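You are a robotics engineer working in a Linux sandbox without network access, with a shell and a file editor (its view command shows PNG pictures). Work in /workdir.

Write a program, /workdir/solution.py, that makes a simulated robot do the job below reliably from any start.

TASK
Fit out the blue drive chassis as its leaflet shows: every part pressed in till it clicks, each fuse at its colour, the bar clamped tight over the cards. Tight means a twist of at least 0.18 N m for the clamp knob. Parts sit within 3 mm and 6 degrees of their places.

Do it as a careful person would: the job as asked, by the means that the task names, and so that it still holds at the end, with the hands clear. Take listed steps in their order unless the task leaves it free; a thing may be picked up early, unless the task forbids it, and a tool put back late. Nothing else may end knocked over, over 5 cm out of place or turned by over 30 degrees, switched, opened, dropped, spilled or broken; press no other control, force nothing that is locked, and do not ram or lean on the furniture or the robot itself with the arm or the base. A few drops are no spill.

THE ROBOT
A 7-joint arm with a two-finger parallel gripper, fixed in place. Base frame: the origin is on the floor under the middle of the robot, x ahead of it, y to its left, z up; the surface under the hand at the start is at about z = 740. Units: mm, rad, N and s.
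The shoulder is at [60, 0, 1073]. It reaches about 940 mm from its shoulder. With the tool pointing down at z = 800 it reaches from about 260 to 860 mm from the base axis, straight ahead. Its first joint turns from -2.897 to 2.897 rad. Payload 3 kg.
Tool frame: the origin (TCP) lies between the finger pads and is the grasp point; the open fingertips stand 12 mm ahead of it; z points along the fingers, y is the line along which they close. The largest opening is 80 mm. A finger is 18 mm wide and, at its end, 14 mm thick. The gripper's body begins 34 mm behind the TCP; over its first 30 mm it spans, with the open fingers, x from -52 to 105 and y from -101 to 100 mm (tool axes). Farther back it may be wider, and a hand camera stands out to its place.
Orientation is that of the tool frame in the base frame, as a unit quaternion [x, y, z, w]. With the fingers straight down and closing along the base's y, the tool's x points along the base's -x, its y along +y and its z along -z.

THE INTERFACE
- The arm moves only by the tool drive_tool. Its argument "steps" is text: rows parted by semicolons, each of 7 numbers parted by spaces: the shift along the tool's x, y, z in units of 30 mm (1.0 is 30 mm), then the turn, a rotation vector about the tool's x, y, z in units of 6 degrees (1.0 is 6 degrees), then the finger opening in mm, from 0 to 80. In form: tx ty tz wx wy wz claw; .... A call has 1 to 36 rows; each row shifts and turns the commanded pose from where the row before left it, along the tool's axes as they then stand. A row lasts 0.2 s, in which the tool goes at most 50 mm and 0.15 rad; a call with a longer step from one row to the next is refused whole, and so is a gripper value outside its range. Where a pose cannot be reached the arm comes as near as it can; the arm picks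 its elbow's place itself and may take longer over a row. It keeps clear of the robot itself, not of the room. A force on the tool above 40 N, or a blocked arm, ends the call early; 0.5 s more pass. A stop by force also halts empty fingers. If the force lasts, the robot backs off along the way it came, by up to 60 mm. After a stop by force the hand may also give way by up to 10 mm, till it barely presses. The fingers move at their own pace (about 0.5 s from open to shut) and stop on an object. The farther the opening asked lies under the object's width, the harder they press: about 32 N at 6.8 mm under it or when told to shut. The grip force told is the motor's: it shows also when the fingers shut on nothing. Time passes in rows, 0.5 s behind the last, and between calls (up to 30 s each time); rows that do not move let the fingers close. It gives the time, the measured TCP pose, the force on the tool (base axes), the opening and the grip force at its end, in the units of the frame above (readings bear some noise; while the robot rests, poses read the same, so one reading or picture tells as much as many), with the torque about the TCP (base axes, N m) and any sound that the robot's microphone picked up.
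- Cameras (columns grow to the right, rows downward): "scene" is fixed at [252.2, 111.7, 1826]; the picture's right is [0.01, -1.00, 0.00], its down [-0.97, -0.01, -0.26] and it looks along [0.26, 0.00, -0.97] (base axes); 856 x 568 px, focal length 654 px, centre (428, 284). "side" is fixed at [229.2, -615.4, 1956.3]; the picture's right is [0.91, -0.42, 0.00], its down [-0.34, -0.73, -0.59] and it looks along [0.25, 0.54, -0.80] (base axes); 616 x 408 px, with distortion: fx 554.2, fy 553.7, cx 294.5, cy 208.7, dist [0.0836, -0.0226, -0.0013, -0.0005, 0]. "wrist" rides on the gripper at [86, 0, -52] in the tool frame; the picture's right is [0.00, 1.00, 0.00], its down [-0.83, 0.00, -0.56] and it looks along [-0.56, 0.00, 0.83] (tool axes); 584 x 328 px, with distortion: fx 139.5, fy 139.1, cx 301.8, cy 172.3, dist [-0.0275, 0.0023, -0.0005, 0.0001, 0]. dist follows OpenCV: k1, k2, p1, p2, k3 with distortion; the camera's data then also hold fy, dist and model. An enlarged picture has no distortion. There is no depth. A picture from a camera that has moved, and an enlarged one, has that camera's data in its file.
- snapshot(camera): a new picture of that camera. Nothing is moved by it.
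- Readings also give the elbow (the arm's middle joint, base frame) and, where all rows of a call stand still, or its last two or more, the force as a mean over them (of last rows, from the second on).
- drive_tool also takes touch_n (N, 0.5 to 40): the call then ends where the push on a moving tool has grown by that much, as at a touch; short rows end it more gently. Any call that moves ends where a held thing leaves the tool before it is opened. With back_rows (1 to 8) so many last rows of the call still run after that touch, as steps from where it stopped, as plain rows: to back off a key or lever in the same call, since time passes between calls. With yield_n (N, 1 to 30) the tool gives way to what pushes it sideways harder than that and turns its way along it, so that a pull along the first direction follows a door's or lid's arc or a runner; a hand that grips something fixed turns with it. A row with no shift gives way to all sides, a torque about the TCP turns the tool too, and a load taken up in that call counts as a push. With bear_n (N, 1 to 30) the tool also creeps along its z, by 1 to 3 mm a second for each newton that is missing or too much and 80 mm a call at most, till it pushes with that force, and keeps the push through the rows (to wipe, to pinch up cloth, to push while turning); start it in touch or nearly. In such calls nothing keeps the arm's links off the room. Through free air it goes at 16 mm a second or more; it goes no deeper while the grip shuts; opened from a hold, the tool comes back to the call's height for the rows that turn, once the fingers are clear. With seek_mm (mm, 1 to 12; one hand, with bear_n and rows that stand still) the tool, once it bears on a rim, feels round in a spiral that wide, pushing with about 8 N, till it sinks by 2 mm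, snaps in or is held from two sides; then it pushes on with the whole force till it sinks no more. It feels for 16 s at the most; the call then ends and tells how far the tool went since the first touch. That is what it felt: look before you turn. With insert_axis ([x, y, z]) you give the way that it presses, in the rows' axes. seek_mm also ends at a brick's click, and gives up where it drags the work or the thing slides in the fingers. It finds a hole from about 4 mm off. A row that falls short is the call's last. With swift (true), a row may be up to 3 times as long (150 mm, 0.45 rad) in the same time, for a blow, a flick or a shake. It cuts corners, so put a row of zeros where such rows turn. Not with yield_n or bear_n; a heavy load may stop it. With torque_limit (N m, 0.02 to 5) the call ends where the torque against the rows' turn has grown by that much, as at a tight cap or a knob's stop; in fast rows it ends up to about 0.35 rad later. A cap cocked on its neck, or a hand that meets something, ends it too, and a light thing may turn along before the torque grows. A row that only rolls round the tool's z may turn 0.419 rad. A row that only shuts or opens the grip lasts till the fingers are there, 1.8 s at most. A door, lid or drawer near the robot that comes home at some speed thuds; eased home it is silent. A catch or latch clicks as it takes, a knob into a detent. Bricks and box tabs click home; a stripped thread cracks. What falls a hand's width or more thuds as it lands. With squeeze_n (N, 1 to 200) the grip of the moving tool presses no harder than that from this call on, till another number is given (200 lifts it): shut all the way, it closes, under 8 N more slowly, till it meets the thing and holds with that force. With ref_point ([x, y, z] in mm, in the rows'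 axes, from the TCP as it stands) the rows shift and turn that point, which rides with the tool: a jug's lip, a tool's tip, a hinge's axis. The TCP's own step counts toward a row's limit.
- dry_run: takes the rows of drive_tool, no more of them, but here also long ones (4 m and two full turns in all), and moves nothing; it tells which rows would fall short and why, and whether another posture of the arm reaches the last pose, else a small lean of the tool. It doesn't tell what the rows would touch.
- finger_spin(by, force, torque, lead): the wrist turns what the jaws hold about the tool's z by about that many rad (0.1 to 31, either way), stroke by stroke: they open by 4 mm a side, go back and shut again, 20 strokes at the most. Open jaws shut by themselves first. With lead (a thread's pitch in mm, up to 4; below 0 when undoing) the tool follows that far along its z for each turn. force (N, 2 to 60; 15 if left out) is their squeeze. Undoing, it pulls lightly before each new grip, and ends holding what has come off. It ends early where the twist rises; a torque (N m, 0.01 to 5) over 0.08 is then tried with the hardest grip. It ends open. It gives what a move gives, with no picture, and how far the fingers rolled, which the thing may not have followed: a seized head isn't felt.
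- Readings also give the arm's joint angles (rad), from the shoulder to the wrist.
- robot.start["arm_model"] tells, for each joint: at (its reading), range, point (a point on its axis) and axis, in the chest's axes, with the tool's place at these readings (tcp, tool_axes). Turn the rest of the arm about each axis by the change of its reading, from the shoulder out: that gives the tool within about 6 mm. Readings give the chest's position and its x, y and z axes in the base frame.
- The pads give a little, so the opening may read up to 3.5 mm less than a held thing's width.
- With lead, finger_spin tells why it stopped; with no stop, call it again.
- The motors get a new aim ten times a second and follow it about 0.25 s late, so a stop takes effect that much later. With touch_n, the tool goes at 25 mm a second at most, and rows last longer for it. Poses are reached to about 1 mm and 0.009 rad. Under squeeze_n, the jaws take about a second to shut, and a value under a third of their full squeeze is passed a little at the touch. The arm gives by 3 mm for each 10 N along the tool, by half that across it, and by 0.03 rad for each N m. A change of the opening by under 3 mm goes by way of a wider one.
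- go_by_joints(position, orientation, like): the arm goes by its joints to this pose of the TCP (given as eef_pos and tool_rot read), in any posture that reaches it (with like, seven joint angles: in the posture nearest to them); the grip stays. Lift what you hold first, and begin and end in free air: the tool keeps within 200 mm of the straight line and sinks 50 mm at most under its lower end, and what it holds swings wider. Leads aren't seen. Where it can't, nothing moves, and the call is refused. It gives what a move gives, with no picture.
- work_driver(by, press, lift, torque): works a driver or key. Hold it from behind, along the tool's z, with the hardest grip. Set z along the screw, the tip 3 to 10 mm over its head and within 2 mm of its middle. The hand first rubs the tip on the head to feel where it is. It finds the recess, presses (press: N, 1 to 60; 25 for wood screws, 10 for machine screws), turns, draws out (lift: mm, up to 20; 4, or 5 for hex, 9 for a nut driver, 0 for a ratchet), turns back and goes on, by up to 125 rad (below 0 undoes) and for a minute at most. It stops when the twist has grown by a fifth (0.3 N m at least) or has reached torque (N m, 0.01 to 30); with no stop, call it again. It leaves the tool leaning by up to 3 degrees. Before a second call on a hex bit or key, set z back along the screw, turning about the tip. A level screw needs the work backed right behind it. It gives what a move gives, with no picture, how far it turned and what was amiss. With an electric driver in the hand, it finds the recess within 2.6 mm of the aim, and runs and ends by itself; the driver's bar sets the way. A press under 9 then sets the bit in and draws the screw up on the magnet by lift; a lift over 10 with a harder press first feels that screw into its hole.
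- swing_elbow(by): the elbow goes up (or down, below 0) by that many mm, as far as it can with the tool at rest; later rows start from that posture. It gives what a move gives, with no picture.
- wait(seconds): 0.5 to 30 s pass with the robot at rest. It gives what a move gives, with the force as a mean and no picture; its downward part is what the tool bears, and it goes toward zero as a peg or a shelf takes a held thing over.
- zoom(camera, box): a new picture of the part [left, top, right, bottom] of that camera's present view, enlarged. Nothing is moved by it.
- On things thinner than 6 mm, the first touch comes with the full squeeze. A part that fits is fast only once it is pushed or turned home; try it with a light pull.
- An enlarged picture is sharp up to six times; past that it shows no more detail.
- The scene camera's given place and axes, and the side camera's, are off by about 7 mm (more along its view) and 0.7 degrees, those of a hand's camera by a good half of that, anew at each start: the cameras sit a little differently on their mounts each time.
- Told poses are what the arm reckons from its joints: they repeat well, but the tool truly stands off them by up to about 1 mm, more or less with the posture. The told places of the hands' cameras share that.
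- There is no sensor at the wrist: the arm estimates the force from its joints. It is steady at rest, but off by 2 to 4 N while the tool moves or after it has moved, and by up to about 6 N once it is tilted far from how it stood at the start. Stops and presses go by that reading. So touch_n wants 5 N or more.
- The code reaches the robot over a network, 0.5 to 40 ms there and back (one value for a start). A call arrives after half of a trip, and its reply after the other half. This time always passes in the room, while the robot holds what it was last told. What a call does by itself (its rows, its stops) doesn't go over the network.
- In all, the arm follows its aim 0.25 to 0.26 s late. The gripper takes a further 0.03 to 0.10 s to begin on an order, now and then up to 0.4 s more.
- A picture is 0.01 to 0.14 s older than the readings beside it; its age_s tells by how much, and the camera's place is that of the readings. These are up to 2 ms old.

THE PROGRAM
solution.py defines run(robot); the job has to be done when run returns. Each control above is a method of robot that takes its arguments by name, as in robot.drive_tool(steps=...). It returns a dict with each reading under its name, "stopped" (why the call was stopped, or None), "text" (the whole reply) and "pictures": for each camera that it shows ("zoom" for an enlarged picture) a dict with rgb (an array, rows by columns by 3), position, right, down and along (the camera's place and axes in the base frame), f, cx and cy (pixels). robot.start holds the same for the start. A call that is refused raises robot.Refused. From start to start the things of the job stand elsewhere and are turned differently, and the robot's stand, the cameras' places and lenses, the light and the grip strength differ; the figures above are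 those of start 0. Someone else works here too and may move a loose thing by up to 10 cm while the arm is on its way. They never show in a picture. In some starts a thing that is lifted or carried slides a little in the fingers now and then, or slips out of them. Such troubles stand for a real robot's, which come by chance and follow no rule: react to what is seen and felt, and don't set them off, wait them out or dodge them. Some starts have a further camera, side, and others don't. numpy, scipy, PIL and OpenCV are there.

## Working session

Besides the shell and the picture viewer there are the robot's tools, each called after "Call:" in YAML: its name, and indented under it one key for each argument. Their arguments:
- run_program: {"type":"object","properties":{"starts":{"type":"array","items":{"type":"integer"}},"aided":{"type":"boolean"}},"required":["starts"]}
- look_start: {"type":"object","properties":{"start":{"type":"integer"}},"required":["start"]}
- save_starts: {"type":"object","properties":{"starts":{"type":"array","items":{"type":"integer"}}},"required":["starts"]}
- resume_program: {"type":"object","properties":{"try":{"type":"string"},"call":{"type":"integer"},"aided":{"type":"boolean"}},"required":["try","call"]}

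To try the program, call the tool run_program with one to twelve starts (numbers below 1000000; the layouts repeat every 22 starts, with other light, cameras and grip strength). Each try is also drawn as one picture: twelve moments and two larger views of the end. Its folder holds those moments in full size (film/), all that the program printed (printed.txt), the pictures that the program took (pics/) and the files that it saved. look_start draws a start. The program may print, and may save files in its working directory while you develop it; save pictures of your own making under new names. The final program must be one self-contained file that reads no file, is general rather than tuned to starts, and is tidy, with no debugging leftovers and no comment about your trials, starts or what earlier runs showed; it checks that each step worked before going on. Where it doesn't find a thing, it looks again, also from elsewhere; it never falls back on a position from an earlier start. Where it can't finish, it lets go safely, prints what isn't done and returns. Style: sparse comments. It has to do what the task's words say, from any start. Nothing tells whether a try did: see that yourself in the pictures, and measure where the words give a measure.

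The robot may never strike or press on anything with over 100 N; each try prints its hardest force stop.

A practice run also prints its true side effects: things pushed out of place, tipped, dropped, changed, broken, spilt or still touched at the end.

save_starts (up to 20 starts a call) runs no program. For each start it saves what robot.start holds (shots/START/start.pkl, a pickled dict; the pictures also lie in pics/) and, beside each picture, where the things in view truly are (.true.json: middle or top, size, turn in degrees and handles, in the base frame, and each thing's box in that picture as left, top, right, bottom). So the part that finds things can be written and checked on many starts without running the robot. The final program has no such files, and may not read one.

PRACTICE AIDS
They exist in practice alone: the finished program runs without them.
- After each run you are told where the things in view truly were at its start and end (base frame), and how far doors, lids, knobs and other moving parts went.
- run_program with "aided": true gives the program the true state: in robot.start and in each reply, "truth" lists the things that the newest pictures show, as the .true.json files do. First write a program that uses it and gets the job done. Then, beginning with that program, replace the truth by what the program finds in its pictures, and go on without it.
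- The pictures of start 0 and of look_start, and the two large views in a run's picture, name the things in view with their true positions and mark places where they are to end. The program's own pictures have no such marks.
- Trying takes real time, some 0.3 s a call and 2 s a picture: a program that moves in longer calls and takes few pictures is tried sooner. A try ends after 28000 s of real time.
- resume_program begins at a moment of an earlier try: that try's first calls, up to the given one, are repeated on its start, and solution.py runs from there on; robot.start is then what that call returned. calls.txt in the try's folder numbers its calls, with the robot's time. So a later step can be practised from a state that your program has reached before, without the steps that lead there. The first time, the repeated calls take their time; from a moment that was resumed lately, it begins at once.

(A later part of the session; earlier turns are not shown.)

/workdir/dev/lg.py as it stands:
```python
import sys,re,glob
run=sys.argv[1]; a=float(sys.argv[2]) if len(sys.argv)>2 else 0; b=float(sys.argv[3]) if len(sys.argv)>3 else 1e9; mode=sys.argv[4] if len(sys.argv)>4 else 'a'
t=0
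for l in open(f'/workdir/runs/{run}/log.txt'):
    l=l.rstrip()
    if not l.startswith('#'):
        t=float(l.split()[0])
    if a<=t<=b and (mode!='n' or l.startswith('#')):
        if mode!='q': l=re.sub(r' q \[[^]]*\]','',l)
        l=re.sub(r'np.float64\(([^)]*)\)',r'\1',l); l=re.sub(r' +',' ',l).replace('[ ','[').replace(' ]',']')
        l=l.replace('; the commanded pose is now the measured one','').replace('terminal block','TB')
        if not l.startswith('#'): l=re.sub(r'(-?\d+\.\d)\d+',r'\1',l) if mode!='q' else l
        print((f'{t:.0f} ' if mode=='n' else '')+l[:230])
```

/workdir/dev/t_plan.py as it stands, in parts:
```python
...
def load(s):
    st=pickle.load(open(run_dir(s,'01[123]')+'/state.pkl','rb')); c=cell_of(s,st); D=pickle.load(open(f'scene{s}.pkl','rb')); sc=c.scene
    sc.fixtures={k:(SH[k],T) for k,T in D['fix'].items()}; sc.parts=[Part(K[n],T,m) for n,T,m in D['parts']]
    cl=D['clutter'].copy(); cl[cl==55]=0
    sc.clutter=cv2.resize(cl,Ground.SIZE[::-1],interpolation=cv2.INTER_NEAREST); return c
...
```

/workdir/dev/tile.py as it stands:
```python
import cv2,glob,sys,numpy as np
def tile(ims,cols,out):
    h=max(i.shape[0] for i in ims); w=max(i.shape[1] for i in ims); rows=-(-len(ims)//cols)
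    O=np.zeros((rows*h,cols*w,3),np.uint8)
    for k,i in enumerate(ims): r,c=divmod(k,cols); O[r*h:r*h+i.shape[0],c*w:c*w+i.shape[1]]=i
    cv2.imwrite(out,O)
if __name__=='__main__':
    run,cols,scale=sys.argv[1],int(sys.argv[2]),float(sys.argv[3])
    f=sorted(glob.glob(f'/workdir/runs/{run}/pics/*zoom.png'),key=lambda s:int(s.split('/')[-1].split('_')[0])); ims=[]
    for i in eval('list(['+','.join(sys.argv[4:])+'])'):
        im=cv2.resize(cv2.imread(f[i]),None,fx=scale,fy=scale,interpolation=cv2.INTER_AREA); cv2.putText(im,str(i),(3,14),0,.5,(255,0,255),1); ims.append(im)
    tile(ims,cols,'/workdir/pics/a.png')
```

```bash
cd /workdir; python3 -c "
import pickle,glob
for s in (0,9):
    d=pickle.load(open(f'shots/{s}/start.pkl','rb'))
    print(d['arm_model']['range'])
"; for r in runs/01[3-8]*; do echo $r $(grep -c "out of reach" $r/log.txt) $(grep -c "fallback" $r/log.txt) $(grep -o "q \[[^]]*\]" $r/log.txt | python3 -c "
import sys,numpy as np
q=np.array([eval(l[2:]) for l in sys.stdin]); print('q3',q[:,2].min(),q[:,2].max(),'q7',q[:,6].min(),q[:,6].max(), 'q5', q[:,4].min(), q[:,4].max())"); done; grep -h "out of reach" runs/*/log.txt | sed 's/.*out of reach/out of reach/; s/row [0-9]*/row/g; s/short by.*//' | sort | uniq -c
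```

```text
[[-2.86234, 2.86234], [-1.72788, 1.72788], [-2.86234, 2.86234], [0.10472, 3.03687], [-2.86234, 2.86234], [-0.57596, 3.12414], [-3.64774, 2.07694]]
[[-2.86234, 2.86234], [-1.72788, 1.72788], [-2.86234, 2.86234], [0.10472, 3.03687], [-2.86234, 2.86234], [-0.57596, 3.12414], [-3.64774, 2.07694]]
runs/013_start10 4 0 q3 -0.466 0.569 q7 -2.604 1.923 q5 -0.487 0.541
runs/013_start11 7 0 q3 -0.77 0.335 q7 -2.843 1.696 q5 -0.271 0.766
runs/013_start13 4 0 q3 -0.583 0.379 q7 -1.97 1.84 q5 -0.367 0.412
runs/013_start14 6 0 q3 -0.466 0.375 q7 -2.969 1.454 q5 -0.456 0.499
runs/013_start15 14 0 q3 -0.771 0.56 q7 -2.78 1.326 q5 -0.403 0.674
runs/013_start16 9 0 q3 -0.764 0.386 q7 -1.829 1.791 q5 -0.347 0.646
runs/013_start17 13 0 q3 -0.578 0.829 q7 -2.897 1.398 q5 -0.609 0.654
runs/013_start18 12 0 q3 -0.218 0.628 q7 -2.773 1.489 q5 -0.534 0.291
runs/013_start19 2 0 q3 -0.391 0.321 q7 -2.108 1.862 q5 -0.398 0.578
runs/013_start21 14 0 q3 -0.646 0.232 q7 -3.11 1.789 q5 -0.471 0.665
runs/014_start0 69 0 q3 -0.764 1.131 q7 -3.18 1.862 q5 -1.272 0.702
runs/015_start10 20 0 q3 -0.517 0.763 q7 -3.023 1.934 q5 -1.093 0.805
runs/015_start2 53 0 q3 -0.96 2.752 q7 -2.625 1.82 q5 -2.187 1.831
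runs/015_start6 17 0 q3 -0.623 1.114 q7 -3.293 2.058 q5 -0.724 0.73
runs/015_start8 94 0 q3 -0.756 0.841 q7 -3.307 1.929 q5 -1.103 2.349
runs/016_start9 3 0 q3 -0.623 0.501 q7 -2.782 1.796 q5 -0.34 0.503
runs/017_start9
runs/018_start1 20 0 q3 -0.555 0.815 q7 -3.252 1.772 q5 -0.84 0.997
runs/018_start9 27 3 q3 -1.765 0.684 q7 -2.957 2.077 q5 -0.834 1.611
    409 out of reach, approached as far as the arm can: row
      4 out of reach, approached as far as the arm can: row (row: joint 7 at its end (1 is at the shoulder); 
      4 out of reach, approached as far as the arm can: row (row: the arm is stretched; 
      5 out of reach, approached as far as the arm can: row (row: the arm would meet the robot's body; 
      3 out of reach, approached as far as the arm can: row stops so far: 2, the hardest at 46 N
      7 out of reach, approached as far as the arm can: row stops so far: 3, the hardest at 46 N
     20 out of reach, approached as far as the arm can: row stops so far: 4, the hardest at 49 N
     19 out of reach, approached as far as the arm can: row stops so far: 5, the hardest at 49 N
     10 out of reach, approached as far as the arm can: row stops so far: 6, the hardest at 49 Ngrep: runs/017_start9/log.txt: No such file or directory
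grep: runs/017_start9/log.txt: No such file or directory
grep: runs/017_start9/log.txt: No such file or directory
Traceback (most recent call last):
  File "<string>", line 3, in <module>
    q=np.array([eval(l[2:]) for l in sys.stdin]); print('q3',q[:,2].min(),q[:,2].max(),'q7',q[:,6].min(),q[:,6].max(), 'q5', q[:,4].min(), q[:,4].max())
                                                             ~^^^^^
IndexError: too many indices for array: array is 1-dimensional, but 2 were indexed
```

```bash
cd /workdir; python3 dev/lg.py 018_start9 985 1106 q | cut -c1-250 | sed 's/ Tz [-0-9.]* / /' | head -120; grep -n "out of reach" runs/018_start1/log.txt | cut -c1-300 | head -20
```

```text
986.9 [39.88 111. 126.] tilt [3.77 -27.86] yaw 7.0 err [1.18 -0.91 -0.43] F [1.4, 1.1, -1.5] w 26.4 21.0 q [1.307, 1.033, -0.068, 1.143, -0.222, 0.515, 0.546]
988.0 [39.95 111.21 125.9] tilt [-3.54 -27.89] yaw -8.1 err [1.24 -1.43 -0.38] F [2.6, -1.1, -1.5] w 26.4 21.1 q [1.401, 1.075, -0.197, 1.059, -0.213, 0.637, 0.845]
989.1 [40.03 111.42 125.9] tilt [-10.52 -25.61] yaw -23.0 err [1.1 -1.92 -0.22] F [2.4, -0.7, -1.2] w 26.4 21.0 q [1.449, 1.162, -0.278, 0.885, -0.188, 0.836, 1.096]
# stroke [26.4, 26.4, 26.4] [0.14, -0.14, 0.01] None
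990.2 [38.82 113.9 125.39] tilt [-10.52 -25.61] yaw -23.0 err [-0.1 0.55 -0.73] F [0.5, -0.8, 0.0] w 37.4 0.1 q [1.452, 1.164, -0.278, 0.885, -0.188, 0.838, 1.1]
993.5 [41.3 108.59 126.11] tilt [27.41 -7.59] yaw 73.2 err [0.67 -0.93 -1.01] F [-2.2, -1.7, -1.4] w 37.4 0.1 q [0.88, 1.22, 0.611, 0.918, -0.195, 0.806, -0.909]
996.3 [40.45 111.14 126.] tilt [4.05 -27.93] yaw 7.3 err [1.75 -0.77 -0.43] F [2.2, 1.7, -3.0] w 26.4 21.3 q [1.3, 1.033, -0.059, 1.145, -0.227, 0.513, 0.545]
997.5 [40.52 111.35 125.9] tilt [-3.43 -27.77] yaw -7.8 err [1.8 -1.29 -0.38] F [4.3, 1.4, -1.7] w 26.4 21.2 q [1.395, 1.075, -0.188, 1.058, -0.22, 0.639, 0.841]
998.6 [40.52 111.49 125.9] tilt [-10.7 -25.63] yaw -23.1 err [1.59 -1.85 -0.22] F [4.5, -2.8, -0.4] w 26.4 21.3 q [1.445, 1.164, -0.272, 0.881, -0.195, 0.84, 1.1]
# stroke [26.4, 26.4, 26.4] [0.2, 0.09, 0.1] None
1000.1 [40.52 111.49 125.9] tilt [-10.7 -25.63] yaw -23.1 err [1.59 -1.85 -0.22] F [-0.6, -2.2, -1.6] w 37.4 0.1 q [1.445, 1.164, -0.272, 0.88, -0.194, 0.84, 1.1]
1003.5 [39.95 109.51 126.6] tilt [27.46 -7.68] yaw 73.3 err [-0.68 -0.01 -0.52] F [0.6, -0.7, -2.1] w 37.4 0.1 q [0.878, 1.218, 0.616, 0.925, -0.201, 0.803, -0.908]
1006.2 [39.25 110.93 126.7] tilt [3.98 -27.79] yaw 7.3 err [0.55 -0.98 0.27] F [1.0, -1.1, 0.2] w 26.8 20.8 q [1.3, 1.028, -0.058, 1.152, -0.23, 0.511, 0.546]
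1007.4 [39.32 111.42 126.7] tilt [-3.38 -27.92] yaw -7.8 err [0.6 -1.22 0.42] F [2.0, -5.1, 0.8] w 26.8 20.9 q [1.395, 1.07, -0.187, 1.065, -0.223, 0.635, 0.843]
1008.5 [39.53 111.78 126.6] tilt [-10.58 -25.7] yaw -23.0 err [0.6 -1.57 0.48] F [3.4, -6.0, 1.1] w 26.6 20.8 q [1.445, 1.159, -0.269, 0.888, -0.197, 0.836, 1.1]
# stroke [26.8, 26.8, 26.6] [0.13, -0.07, 0.04] None
1010.0 [39.53 111.78 126.6] tilt [-10.58 -25.7] yaw -23.0 err [0.6 -1.57 0.48] F [0.5, -1.7, -1.9] w 36.5 0.0 q [1.445, 1.157, -0.269, 0.892, -0.197, 0.834, 1.1]
1013.5 [40.73 109.59 127.] tilt [27.3 -7.66] yaw 73.0 err [0.1 0.07 -0.12] F [0.9, 0.0, -1.7] w 36.5 0.0 q [0.88, 1.22, 0.613, 0.918, -0.202, 0.808, -0.902]
1016.2 [38.33 110.72 126.3] tilt [3.86 -27.52] yaw 6.9 err [-0.37 -1.19 -0.13] F [1.3, -4.3, -1.5] w 26.4 21.0 q [1.299, 1.026, -0.056, 1.152, -0.23, 0.515, 0.548]
1017.3 [38.33 111.42 126.3] tilt [-3.41 -27.68] yaw -8.0 err [-0.39 -1.22 0.02] F [0.0, -5.9, -1.5] w 26.4 20.5 q [1.395, 1.068, -0.183, 1.068, -0.225, 0.637, 0.845]
1018.4 [38.82 112.06 126.5] tilt [-10.52 -25.43] yaw -22.9 err [-0.1 -1.29 0.38] F [1.0, -7.4, 0.0] w 26.4 20.5 q [1.445, 1.157, -0.265, 0.892, -0.199, 0.836, 1.098]
# stroke [26.4, 26.4, 26.4] [0.22, -0.01, -0.04] None
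1019.9 [38.75 111.99 126.5] tilt [-10.42 -25.49] yaw -22.9 err [-0.18 -1.36 0.38] F [0.3, -1.9, -1.8] w 37.4 0.1 q [1.445, 1.154, -0.265, 0.897, -0.199, 0.833, 1.1]
1023.3 [40.31 109.44 126.9] tilt [27.32 -7.56] yaw 73.5 err [-0.32 -0.08 -0.22] F [-0.5, 1.0, -3.4] w 37.4 0.1 q [0.878, 1.22, 0.616, 0.92, -0.206, 0.808, -0.908]
1026.0 [39.1 110.93 126.8] tilt [4.05 -27.46] yaw 7.1 err [0.41 -0.98 0.37] F [2.0, -4.3, 1.4] w 26.6 21.0 q [1.293, 1.03, -0.049, 1.145, -0.232, 0.522, 0.545]
1027.1 [39.1 111.35 126.7] tilt [-3.19 -27.62] yaw -7.7 err [0.39 -1.29 0.42] F [2.2, -5.1, 2.1] w 26.6 20.4 q [1.389, 1.07, -0.178, 1.063, -0.225, 0.641, 0.84]
1028.2 [39.18 111.85 126.8] tilt [-10.21 -25.5] yaw -22.7 err [0.25 -1.5 0.68] F [0.6, -5.6, -0.6] w 26.6 20.8 q [1.442, 1.154, -0.26, 0.897, -0.202, 0.831, 1.096]
# stroke [26.6, 26.6, 26.6] [0.31, -0.36, -0.04] None
1029.7 [39.1 111.78 126.7] tilt [-10.11 -25.57] yaw -22.7 err [0.18 -1.57 0.58] F [-2.3, -2.1, -2.1] w 36.5 0.1 q [1.442, 1.152, -0.262, 0.899, -0.202, 0.829, 1.094]
1033.2 [40.45 110.01 126.8] tilt [27.51 -7.73] yaw 73.6 err [-0.18 0.49 -0.32] F [1.8, -0.3, -1.6] w 36.5 0.0 q [0.876, 1.22, 0.621, 0.925, -0.208, 0.799, -0.908]
1036.0 [39.6 111. 126.5] tilt [4.01 -27.57] yaw 7.1 err [0.9 -0.91 0.07] F [3.2, 0.7, -2.5] w 27.5 21.3 q [1.292, 1.03, -0.047, 1.145, -0.236, 0.518, 0.546]
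1037.2 [39.25 111.35 126.5] tilt [-3.32 -27.82] yaw -7.8 err [0.53 -1.29 0.22] F [3.1, -0.1, -0.8] w 27.3 21.3 q [1.389, 1.068, -0.178, 1.066, -0.23, 0.634, 0.845]
1038.3 [39.18 111.85 126.4] tilt [-10.18 -25.66] yaw -22.7 err [0.25 -1.5 0.28] F [-0.1, -6.3, 0.6] w 26.6 21.4 q [1.44, 1.152, -0.258, 0.901, -0.204, 0.827, 1.094]
# stroke [27.5, 27.3, 26.6] [0.22, -0.18, -0.05] None
1039.8 [39.25 111.78 126.4] tilt [-10.11 -25.57] yaw -22.7 err [0.32 -1.57 0.28] F [-0.2, -0.6, -1.0] w 36.5 0.1 q [1.44, 1.15, -0.258, 0.904, -0.204, 0.826, 1.096]
1043.3 [41.08 109.52 126.91] tilt [27.43 -7.53] yaw 73.5 err [0.45 -0.01 -0.21] F [2.0, -1.6, -2.3] w 36.5 0.1 q [0.878, 1.225, 0.621, 0.913, -0.209, 0.812, -0.906]
1046.1 [38.4 110.65 126.4] tilt [4.15 -27.59] yaw 7.2 err [-0.3 -1.26 -0.03] F [1.1, -2.9, -2.2] w 26.4 21.0 q [1.29, 1.026, -0.044, 1.154, -0.239, 0.513, 0.545]
1047.2 [38.4 111.35 126.3] tilt [-3.12 -27.68] yaw -7.8 err [-0.32 -1.29 0.02] F [0.4, -3.1, 0.1] w 26.4 20.6 q [1.388, 1.065, -0.173, 1.072, -0.23, 0.632, 0.845]
1048.4 [38.54 112.06 126.4] tilt [-10.18 -25.66] yaw -22.7 err [-0.39 -1.29 0.28] F [-0.3, -5.6, -0.6] w 26.4 20.8 q [1.44, 1.15, -0.257, 0.902, -0.208, 0.827, 1.098]
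# stroke [26.4, 26.4, 26.4] [0.45, -0.02, 0.04] None
1049.9 [38.54 112.06 126.4] tilt [-10.18 -25.66] yaw -22.7 err [-0.39 -1.29 0.28] F [-1.9, -1.2, -1.4] w 37.4 0.0 q [1.442, 1.148, -0.258, 0.906, -0.208, 0.824, 1.098]
1053.5 [40.8 109.52 127.21] tilt [27.54 -7.54] yaw 73.3 err [0.17 -0.01 0.08] F [-0.2, 0.1, 0.2] w 37.4 0.1 q [0.874, 1.225, 0.627, 0.916, -0.209, 0.812, -0.908]
1056.2 [38.96 110.65 126.7] tilt [4.32 -27.61] yaw 7.5 err [0.26 -1.26 0.27] F [3.4, -0.1, -0.3] w 26.4 21.1 q [1.288, 1.026, -0.04, 1.154, -0.241, 0.511, 0.543]
1057.3 [39.03 111.14 126.7] tilt [-2.96 -27.71] yaw -7.6 err [0.32 -1.5 0.42] F [2.0, 0.3, 1.3] w 26.4 20.9 q [1.386, 1.066, -0.171, 1.07, -0.232, 0.632, 0.843]
1058.4 [39.11 111.78 126.5] tilt [-10.18 -25.66] yaw -22.7 err [0.18 -1.57 0.38] F [-0.5, -3.9, 2.3] w 26.4 20.9 q [1.44, 1.15, -0.257, 0.902, -0.209, 0.826, 1.1]
# stroke [26.4, 26.4, 26.4] [0.03, -0.27, -0.12] None
1059.9 [39.11 111.78 126.5] tilt [-10.14 -25.81] yaw -22.7 err [0.18 -1.57 0.38] F [-2.1, -1.1, -0.1] w 37.4 0.1 q [1.44, 1.15, -0.258, 0.904, -0.209, 0.824, 1.101]
1063.3 [39.67 109.94 125.9] tilt [27.59 -7.59] yaw 73.6 err [-0.96 0.42 -1.22] F [-1.6, -1.2, -0.9] w 37.4 0.1 q [0.871, 1.222, 0.628, 0.929, -0.215, 0.803, -0.908]
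1066.0 [38.75 110.72 126.5] tilt [4.32 -27.61] yaw 7.5 err [0.05 -1.19 0.07] F [0.7, -4.1, -1.5] w 26.4 21.0 q [1.286, 1.026, -0.04, 1.152, -0.243, 0.513, 0.545]
1067.1 [38.75 111.28 126.4] tilt [-3.12 -27.68] yaw -7.8 err [0.03 -1.36 0.12] F [1.5, -3.7, -1.5] w 26.4 20.3 q [1.386, 1.066, -0.171, 1.07, -0.234, 0.634, 0.846]
1068.2 [39.11 111.78 126.6] tilt [-9.96 -25.36] yaw -22.6 err [0.18 -1.57 0.48] F [0.9, -5.8, 1.1] w 26.4 20.6 q [1.436, 1.15, -0.251, 0.901, -0.208, 0.829, 1.094]
# stroke [26.4, 26.4, 26.4] [0.17, -0.15, -0.06] None
1069.7 [39.11 111.78 126.6] tilt [-10.05 -25.47] yaw -22.7 err [0.18 -1.57 0.48] F [-1.1, -0.5, -1.2] w 37.4 0.1 q [1.436, 1.15, -0.251, 0.902, -0.209, 0.827, 1.096]
1073.1 [40.52 109.66 126.9] tilt [27.6 -7.25] yaw 73.5 err [-0.11 0.14 -0.22] F [1.3, -1.1, -1.1] w 37.4 0.1 q [0.874, 1.229, 0.628, 0.909, -0.213, 0.817, -0.908]
1075.9 [39.67 110.79 126.7] tilt [4.37 -27.42] yaw 7.4 err [0.97 -1.12 0.27] F [3.2, -0.7, -1.1] w 26.4 20.8 q [1.283, 1.03, -0.035, 1.145, -0.243, 0.518, 0.543]
1077.1 [39.6 111.14 126.7] tilt [-2.91 -27.45] yaw -7.4 err [0.88 -1.5 0.42] F [5.4, 0.6, 0.0] w 26.4 20.8 q [1.379, 1.068, -0.162, 1.061, -0.236, 0.641, 0.838]
1078.2 [39.67 111.49 126.7] tilt [-10.08 -25.72] yaw -22.7 err [0.74 -1.85 0.58] F [4.4, 2.6, 0.7] w 26.4 20.7 q [1.436, 1.152, -0.251, 0.899, -0.213, 0.827, 1.098]
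# stroke [26.4, 26.4, 26.4] [-0.01, 0.06, 0.06] None
1079.3 [38.61 113.54 126.19] tilt [-9.87 -25.55] yaw -22.3 err [-0.32 0.2 0.07] F [0.6, -0.9, -0.7] w 37.4 0.0 q [1.436, 1.15, -0.248, 0.901, -0.213, 0.826, 1.093]
1082.6 [40.31 108.74 126.71] tilt [27.61 -7.1] yaw 73.7 err [-0.32 -0.78 -0.41] F [-0.5, -1.6, -1.3] w 37.4 0.2 q [0.871, 1.229, 0.634, 0.913, -0.215, 0.817, -0.911]
1085.4 [40.09 110.79 126.6] tilt [4.62 -27.69] yaw 7.8 err [1.4 -1.12 0.17] F [4.0, 3.7, -1.5] w 26.4 21.2 q [1.281, 1.03, -0.033, 1.148, -0.25, 0.51, 0.541]
1086.5 [40.1 111.07 126.5] tilt [-2.79 -27.78] yaw -7.4 err [1.38 -1.57 0.22] F [4.4, 0.2, 0.0] w 26.4 21.6 q [1.379, 1.068, -0.162, 1.066, -0.241, 0.63, 0.84]
1087.6 [40.02 111.42 126.5] tilt [-9.85 -25.84] yaw -22.1 err [1.1 -1.92 0.38] F [3.5, -2.3, -0.2] w 26.4 21.0 q [1.433, 1.148, -0.246, 0.904, -0.218, 0.82, 1.091]
# stroke [26.4, 26.4, 26.4] [0.12, -0.32, 0.22] None
1089.5 [40.02 111.42 126.6] tilt [-9.95 -25.77] yaw -22.1 err [1.1 -1.92 0.48] F [-0.5, -0.1, -1.6] w 37.4 0.0 q [1.433, 1.15, -0.246, 0.902, -0.22, 0.822, 1.089]
1092.9 [40.73 108.88 126.31] tilt [27.9 -7.2] yaw 73.9 err [0.1 -0.64 -0.81] F [-1.2, -0.8, -2.9] w 37.4 0.0 q [0.869, 1.232, 0.637, 0.911, -0.216, 0.815, -0.916]
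1095.6 [39.74 110.86 126.6] tilt [4.83 -27.53] yaw 8.5 err [1.04 -1.05 0.17] F [3.8, 0.6, -2.8] w 26.8 21.3 q [1.274, 1.028, -0.023, 1.15, -0.251, 0.51, 0.525]
1096.7 [39.53 111.21 126.7] tilt [-2.77 -27.36] yaw -7.0 err [0.81 -1.43 0.42] F [1.6, -3.0, -1.2] w 28.4 20.7 q [1.374, 1.068, -0.154, 1.063, -0.241, 0.641, 0.829]
1097.8 [39.18 111.71 126.7] tilt [-9.94 -25.49] yaw -22.2 err [0.25 -1.64 0.58] F [1.1, -5.9, -0.8] w 27.7 20.8 q [1.429, 1.15, -0.241, 0.897, -0.216, 0.831, 1.089]
# stroke [26.8, 28.4, 27.7] [0.14, 0.01, 0.12] None
1099.4 [39.25 111.64 126.7] tilt [-9.91 -25.4] yaw -22.3 err [0.32 -1.71 0.58] F [-0.7, -0.9, -2.2] w 36.7 0.1 q [1.429, 1.15, -0.241, 0.897, -0.216, 0.831, 1.091]
1102.7 [40.31 110.01 127.7] tilt [27.61 -7.53] yaw 73.8 err [-0.32 0.49 0.58] F [-0.2, -1.0, -2.8] w 36.7 0.1 q [0.871, 1.227, 0.635, 0.918, -0.222, 0.812, -0.911]
1105.4 [39.18 110.72 126.4] tilt [4.51 -27.23] yaw 8.3 err [0.48 -1.19 -0.03] F [1.7, 1.0, -0.5] w 26.6 20.3 q [1.274, 1.028, -0.023, 1.147, -0.251, 0.518, 0.529]
1:4.1 [-228.18 -169.63  318.2 ] tilt [ 0. -0.] yaw 45.0 err [ 0.   0.  -0.1] F [-1.4, -2.0, -0.1] Tz 0.03 w 80.0 0.1 q [-0.372, -0.332, -0.335, 2.442, -0.126, 1.018, -0.623] out of reach, approached as far as the arm can: row 1
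11:18.8 [-108.29    0.73  198.24] tilt [ -0.1  -25.14] yaw -0.1 err [ 0.02 -0.05  0.03] F [-1.8, -0.7, 1.8] Tz 0.06 w 80.0 0.0 q [0.08, 0.227, -0.548, 2.358, -0.176, 0.18, 0.522] out of reach, approached as far as the arm can: row 1
14:22.3 [-52.67  58.29 181.76] tilt [-25.09  -0.15] yaw 0.0 err [ 0.11 -0.04  0.4 ] F [-0.1, -0.5, -1.4] Tz -0.12 w 80.0 0.0 q [-0.122, 0.621, -0.236, 1.576, -0.278, 1.169, 0.592] out of reach, approached as far as the arm can: row 1
23:38.9 [-141.71 -349.39  336.66] tilt [-0.03  0.09] yaw -0.0 err [-0.64  0.01  0.03] F [1.1, -0.6, -0.4] Tz -0.19 w 79.6 0.0 q [-0.539, 0.003, -0.555, 2.049, 0.0, 1.093, -0.307] out of reach, approached as far as the arm can: row 1
25:42.2 [  39.67 -389.18  336.49] tilt [-0.1  -0.05] yaw -0.0 err [0.24 0.18 0.09] F [-1.3, 0.4, -0.5] Tz -0.13 w 79.6 0.0 q [-0.99, 0.639, -0.126, 1.131, 0.075, 1.375, -0.318] out of reach, approached as far as the arm can: row 1
41:73.6 [-23.46 252.62 273.39] tilt [-0.01  0.1 ] yaw 149.8 err [-0.06  0.   -0.03] F [-2.3, -2.5, 0.1] Tz 0.01 w 79.6 0.0 q [-0.272, 0.885, 0.159, 0.874, -0.124, 1.393, -1.976] out of reach, approached as far as the arm can: row 1
52:91.0 [ -53.39 -100.56  154.32] tilt [0.12 0.03] yaw 0.1 err [-0.07 -0.53 -0.5 ] F [-0.8, -1.1, -0.1] Tz 0.0 w 79.6 0.1 q [-0.482, 0.438, -0.182, 1.955, 0.113, 0.757, 0.059] out of reach, approached as far as the arm can: row 1
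64:111.0 [ -85.28 -306.19  195.58] tilt [0.06 0.24] yaw 59.8 err [-0.29 -0.02 -0.71] F [-2.0, 0.9, 1.5] Tz -0.1 w 79.6 0.1 q [-0.634, 0.321, -0.379, 2.035, 0.161, 0.815, -1.363] out of reach, approached as far as the arm can: row 1
66:113.8 [-200.26 -367.66  159.85] tilt [0.06 0.24] yaw 59.8 err [-0.44  0.39 -0.31] F [-1.1, 1.1, 0.7] Tz -0.12 w 79.6 0.0 q [-0.705, 0.154, -0.452, 2.389, 0.115, 0.62, -1.504] out of reach, approached as far as the arm can: row 1
70:117.9 [ -92.23 -429.8   159.96] tilt [0.06 0.24] yaw 59.8 err [-0.25  0.31 -0.23] F [-3.2, 0.8, -0.9] Tz -0.03 w 79.6 0.0 q [-0.819, 0.473, -0.401, 1.92, 0.25, 0.799, -1.613] out of reach, approached as far as the arm can: row 1
73:123.1 [-258.97 -290.28  161.45] tilt [0.06 0.24] yaw 59.8 err [0.1  0.27 0.16] F [-0.7, -0.4, 1.0] Tz -0.13 w 79.6 0.0 q [-0.59, -0.072, -0.466, 2.655, -0.061, 0.555, -1.258] out of reach, approached as far as the arm can: row 1
77:128.1 [-179.09 -278.8   161.17] tilt [-0.03 -0.12] yaw 90.0 err [-0.37  0.31 -0.02] F [-1.6, -0.7, 0.3] Tz 0.05 w 79.6 0.1 q [-0.56, 0.133, -0.415, 2.41, 0.093, 0.609, -1.833] out of reach, approached as far as the arm can: row 1
80:132.7 [-138.35 -321.36  168.67] tilt [-0.03 -0.12] yaw 90.0 err [-0.33  0.03 -0.21] F [-0.2, 0.4, 1.6] Tz -0.08 w 79.6 0.0 q [-0.641, 0.244, -0.405, 2.232, 0.15, 0.686, -1.932] out of reach, approached as far as the arm can: row 1
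91:148.8 [-128.5  -363.77  196.66] tilt [-0.03 -0.12] yaw 90.0 err [ 0.1  -0.02 -0.32] F [0.0, 0.4, 0.8] Tz -0.14 w 79.6 0.1 q [-0.707, 0.248, -0.414, 2.142, 0.141, 0.775, -1.993] out of reach, approached as far as the arm can: row 1
93:151.5 [-198.21 -470.75  159.73] tilt [-0.14 -0.07] yaw 90.0 err [-0.22  0.4  -0.59] F [-1.2, -1.1, 0.7] Tz -0.02 w 79.6 0.2 q [-0.873, 0.281, -0.464, 2.222, 0.201, 0.675, -2.262] out of reach, approached as far as the arm can: row 1
98:158.5 [ -73.75 -471.76  159.85] tilt [-0.14 -0.07] yaw 90.0 err [-0.12 -0.29 -0.58] F [-1.1, -0.8, -1.5] Tz -0.28 w 79.6 0.0 q [-1.122, 0.531, -0.133, 1.778, 0.089, 0.836, -2.08] out of reach, approached as far as the arm can: row 1
272:381.7 [   8.32 -363.41  205.49] tilt [-0.1   0.03] yaw -90.1 err [-0.26  0.03 -0.33] F [-0.6, -0.6, 0.4] Tz -0.08 w 80.0 0.0 q [-0.771, 0.609, -0.342, 1.559, 0.227, 1.014, 1.182] out of reach, approached as far as the arm can: row 1
341:464.6 [-328.87  163.32  179.51] tilt [ 0.14 -0.11] yaw 149.9 err [-0.24  0.05 -0.93] F [-1.0, 0.2, -1.1] Tz -0.17 w 80.0 0.0 q [-0.81, 0.07, 0.815, 2.449, -0.084, 0.644, -1.758] out of reach, approached as far as the arm can: row 1
343:467.3 [-210.71  163.5   144.54] tilt [ 0.14 -0.11] yaw 149.9 err [ 0.4   0.12 -0.01] F [-1.8, 1.3, -0.1] Tz -0.27 w 80.0 0.0 q [-0.639, 0.384, 0.504, 2.136, -0.288, 0.684, -1.77] out of reach, approached as far as the arm can: row 1
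861:1250.2 [  41.25 -111.95  145.24] tilt [-0.16 -0.2 ] yaw -74.5 err [-0.25  0.25 -2.06] F [-1.2, -0.2, 0.2] Tz -0.02 w 37.2 0.0 q [-0.44, 0.728, -0.309, 1.52, 0.251, 0.93, 1.262] out of reach, approached as far as the arm can: row 1
```

```bash
cd /workdir; cat dev/t_plan.py; cat dev/off.py; cat dev/edit.py; python3 dev/lg.py 018_start1 734 3000 n | grep -v "found\|examine\|spots\|chassis" | cut -c1-200 | head -90
```

```text
from t_stock import *
K={k.name:k for k in SMALL_PARTS+CARDS+[BAR]}
SH={'chassis':CHASSIS,'wall':WALL,'leaflet':LEAFLET,'other leaflet':LEAFLET,'tray':TRAY,'rack':RACK,'rests':RESTS}
def load(s):
    st=pickle.load(open(run_dir(s,'01[123]')+'/state.pkl','rb')); c=cell_of(s,st); D=pickle.load(open(f'scene{s}.pkl','rb')); sc=c.scene
    sc.fixtures={k:(SH[k],T) for k,T in D['fix'].items()}; sc.parts=[Part(K[n],T,m) for n,T,m in D['parts']]
    cl=D['clutter'].copy(); cl[cl==55]=0
    sc.clutter=cv2.resize(cl,Ground.SIZE[::-1],interpolation=cv2.INTER_NEAREST); return c
def desc(p,part):
    g=p.grasp; ax='XY'[int(abs(g[1,1])>.7)]
    return f"[{p.cost:.1f} {ax} t{steepness(p.pick):.0f} o{p.opening:.0f}->{'home' if p.home else 'up%.0f@%.0f,%.0f'%(lean(p.place),*p.place[:2,3])} t{steepness(p.place@g):.0f}]"
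def one(s):
    c=load(s); sc=c.scene; pl=Planner(c); out=[]; t=time.time()
    for kind,seat in SEATS:
        line=[]
        for step in range(4):
            P=[p for p in sc.parts if p.kind is kind and not p.fitted]
            if not P: break
            plans=[]
            for p in sorted(P,key=lambda p:lean(p.T)):
                x=pl.plan(p,seat)
                if x: plans.append((x,p))
                if x and x.cost<3: break
            if not plans or min(x[0].cost for x in plans)>26:
                plans+=[x for x in [(pl.plan(p,seat,(-45,-30,-20,-10,10,20,30)),p) for p in P] if x[0]]; line.append('turn')
            if not plans: line.append(f'NONE {[(p.middle.round(),p.T[2,:3]) for p in P]}'); sc.parts.remove(P[0]); sc.parts.append(Part(kind,seat,fitted=True)); break
            plan,part=min(plans,key=lambda x:x[0].cost); line.append(desc(plan,part)+(f"{part.middle.round()}{part.T[2,:3]}" if plan.cost>8 and not step else ''))
            part.T=plan.place
            if plan.home: part.fitted=True; break
            up=np.eye(3)[abs(part.T[2,:3]).argmax()]; lev=swing(part.T[:3,:3]@up*np.sign(part.T[2,:3]@up),Z)
            part.T=shift(*part.middle)@spin(lev)@shift(*-part.middle)@part.T
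        if len(line)>1 or (line and (not plans or plan.cost>4)) or s==VERB: out.append(f"   {kind.name}: {' '.join(line)}")
    return f"{s} t{time.time()-t:.0f}\n"+'\n'.join(out)
VERB=0
if __name__=='__main__':
    for r in Pool(2).imap(one,eval(sys.argv[1])): print(re.sub(r'(?<=\S) +',' ',r),flush=True)
import sol, json, glob, pickle, cv2, numpy as np, time
from sol import *
from tile import tile
def run_dir(start, prefix=''):
    return sorted(glob.glob(f'/workdir/runs/{prefix}*_start{start}'))[-1]
def load_run(d):
    st=pickle.load(open(d+'/state.pkl','rb')); P=[]
    for k,(f,(told,T,tool,w)) in enumerate(zip(sorted(glob.glob(d+'/pics/*zoom.png'),key=lambda s:int(s.split('/')[-1].split('_')[0])),st['shots'])):
        j=json.load(open(f[:-3]+'json')); j['rgb']=cv2.imread(f)[...,::-1]; p=Picture(j)
        p.T=inv(st['frame'])@p.told@st['lens']; p.tool=p.T@inv(st['mount']@st['lens']); p.number=k
        p.hand=finger_shape(round(w)).placed(p.tool)+PALM.placed(p.tool)[:1]; P.append(p)
    return st,P
def draw(p,items,k=1.5,others=(),crop=None):
    im=cv2.resize(p.rgb[...,::-1],None,fx=k,fy=k,interpolation=cv2.INTER_CUBIC); im=(255*(im/255.)**.8).astype(np.uint8)
    for shape,T in items:
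        _,u,_=visible_edges(shape,T,p,others)
        for q in u: cv2.circle(im,tuple(np.round((q+.5)*k-.5).astype(int)),1,(255,0,255),-1)
    if crop is not None:
        c=(p.project(crop[0])*k).astype(int); r=crop[1]; im=cv2.copyMakeBorder(im,r,r,r,r,0)
        c=np.clip(c,0,np.array(im.shape[1::-1])-2*r); im=im[c[1]:c[1]+2*r,c[0]:c[0]+2*r].copy()
    return im
def tw(T): return untwist(T)*(1,1,1,57.3,57.3,57.3)

def truth_of(st):
    out=[]
    for t in st['truth']:
        out.append((t['name'],apply(inv(st['frame']),t['centre']),t['yaw']-heading(st['frame'][:3,0]),t['tilt']))
    return out
def crop(p,point,r=110,k=1.):
    im=cv2.resize(p.rgb[...,::-1],None,fx=k,fy=k,interpolation=cv2.INTER_CUBIC); im=(255*(im/255.)**.8).astype(np.uint8)
    c=(p.project(point)*k).astype(int); im=cv2.copyMakeBorder(im,r,r,r,r,0); c=np.clip(c,0,np.array(im.shape[1::-1])-2*r)
    return im[c[1]:c[1]+2*r,c[0]:c[0]+2*r].copy()
def sub(f,a,b,n=1):
    f='/workdir/src/'+f; s=open(f).read(); assert s.count(a)>=1,(f,a); assert n!=1 or s.count(a)==1,(f,a,s.count(a)); open(f,'w').write(s.replace(a,b))
734 # seen 113 TB [0.07 0.4 2.16 -0.24 0.17 -0.04] 0.89
738 # pressed -0.15 True
739 # DONE TB 127.46
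739 # plan bar [-156.26 65.81 15.43] cost 0.65 home True tilt 0.7 opening 32 [-0. 0. 3.]
745 # sight 114 bar [-0.07 -1.42 -0.01 -0.01 0.47 0.] 150 0.89
750 # deliver 0.0 True [41.5 0. 108.4] 0.0 0.17
766 # pushed to 20.01 False
771 # sought to 0.32 False
773 # seen 117 bar [-0.01 0.53 0.11 0.03 0.31 0.16] 0.79
773 # DONE bar 129.31
773 # plan knob [-210.74 219.24 11.1] cost 0.0 home True tilt 0.31 opening 39.6 [-0. -0. -3.]
781 # sight 118 knob [-0.01 -0.03 0.13 0.07 -0.12 -0.29] 82 0.9
786 # in hand 119 knob [0.01 0.04 -0.17 0.14 0.05 0.01] merit 0.74 moved 0.21
786 # deliver -0.08 True [41.5 112.2 125.3] 0.0 0.14
791 # in hand 120 knob [0.06 0.01 -0.04 0.07 0.1 0.01] merit 0.76 moved 0.1
795 # pushed to 5.82 False
798 # seen 121 knob [-0.36 0.22 5.4 -0.04 -0.1 -0.13] 0.86
798 # stroke plan 0 156 102 0.42
816 # stroke [26.4, 26.4, 26.4] [-0.01, -0.28, 0.03] None
829 # stroke [28.4, 28.4, 28.4] [-0.17, -0.17, -0.07] None
842 # stroke [26.4, 26.4, 26.4] [-0.04, -0.19, -0.04] None
855 # stroke [28.4, 28.4, 28.4] [-0.05, -0.16, -0.14] None
868 # stroke [26.8, 26.8, 26.8] [-0.1, -0.25, 0.04] None
882 # stroke [28.2, 28.2, 28.2] [-0.06, -0.23, -0.16] None
894 # stroke [26.4, 26.4, 26.4] [0.01, -0.29, -0.02] None
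908 # stroke [28.4, 28.4, 28.4] [0.0, -0.43, -0.06] None
921 # stroke [26.4, 26.4, 26.4] [-0.34, -0.43, -0.03] None
933 # stroke [28.4, 28.4, 28.4] [-0.06, -0.46, -0.11] None
946 # stroke [26.4, 26.4, 26.4] [-0.17, -0.47, -0.09] None
960 # stroke [28.4, 28.4, 28.4] [-0.06, -0.6, -0.19] None
972 # stroke [26.4, 26.4, 26.4] [-0.07, -0.44, -0.04] None
985 # stroke [28.0, 26.4, 26.4] [-0.09, -0.11, 0.23] None
1001 # stroke [26.4, 27.8, 28.4] [-0.12, -0.05, -0.02] None
1004 # seen 122 knob [0.22 0.27 -0.21 0.11 -0.14 -0.1] 0.71
1004 # DONE knob 134.8
1004 # plan knob [-129.43 233.67 11.23] cost 0.01 home True tilt 0.32 opening 39.6 [-0. -0. -4.]
1020 # sight 123 knob [1.18 -0.24 0.03 -0.14 0.29 -0.2] 82 0.9
1027 # in hand 124 knob [0.16 -0.1 0.93 0.03 -0.91 0.01] merit 0.71 moved 1.19
1027 # deliver 0.01 True [41.5 -112.2 125.3] 0.0 1.17
1038 # in hand 125 knob [0.1 -0.01 -0.03 -0.04 -0.1 0.02] merit 0.67 moved 0.13
1046 # pushed to 4.57 False
1048 # seen 126 knob [-0.1 0.6 5.87 0.22 -0.09 -0.22] 0.79
1048 # stroke plan 0 156 84 0.41
1062 # stroke [26.4, 26.4, 26.4] [-0.23, -0.37, 0.01] None
1076 # stroke [28.4, 28.4, 28.4] [-0.15, -0.37, 0.04] None
1089 # stroke [26.4, 26.4, 26.4] [-0.09, -0.49, -0.02] None
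1102 # stroke [28.4, 28.4, 28.4] [-0.27, -0.33, 0.07] None
1115 # stroke [26.4, 26.4, 26.4] [-0.32, -0.23, -0.05] None
1128 # stroke [28.4, 28.4, 28.4] [-0.15, -0.13, -0.03] None
1142 # stroke [26.4, 26.4, 26.4] [-0.18, -0.4, 0.01] None
1154 # stroke [28.4, 28.4, 28.4] [0.14, -0.56, -0.07] None
1167 # stroke [26.4, 26.4, 26.4] [-0.21, -0.53, -0.16] None
1180 # stroke [28.4, 28.4, 28.4] [-0.08, 0.11, -0.08] None
1193 # stroke [26.4, 26.4, 26.4] [-0.43, -0.58, -0.02] None
1206 # stroke [28.4, 28.4, 28.4] [0.0, -0.39, -0.01] None
1219 # stroke [26.4, 26.4, 26.4] [-0.24, -0.32, 0.03] None
1233 # stroke [28.0, 26.4, 26.4] [-0.17, -0.22, 0.36] None
1247 # stroke [27.6, 28.4, 27.4] [-0.21, -0.26, 0.09] None
1249 # seen 127 knob [0.62 0.33 -0.71 -0.01 -0.23 -0.09] 0.77
1249 # DONE knob 140.56
```

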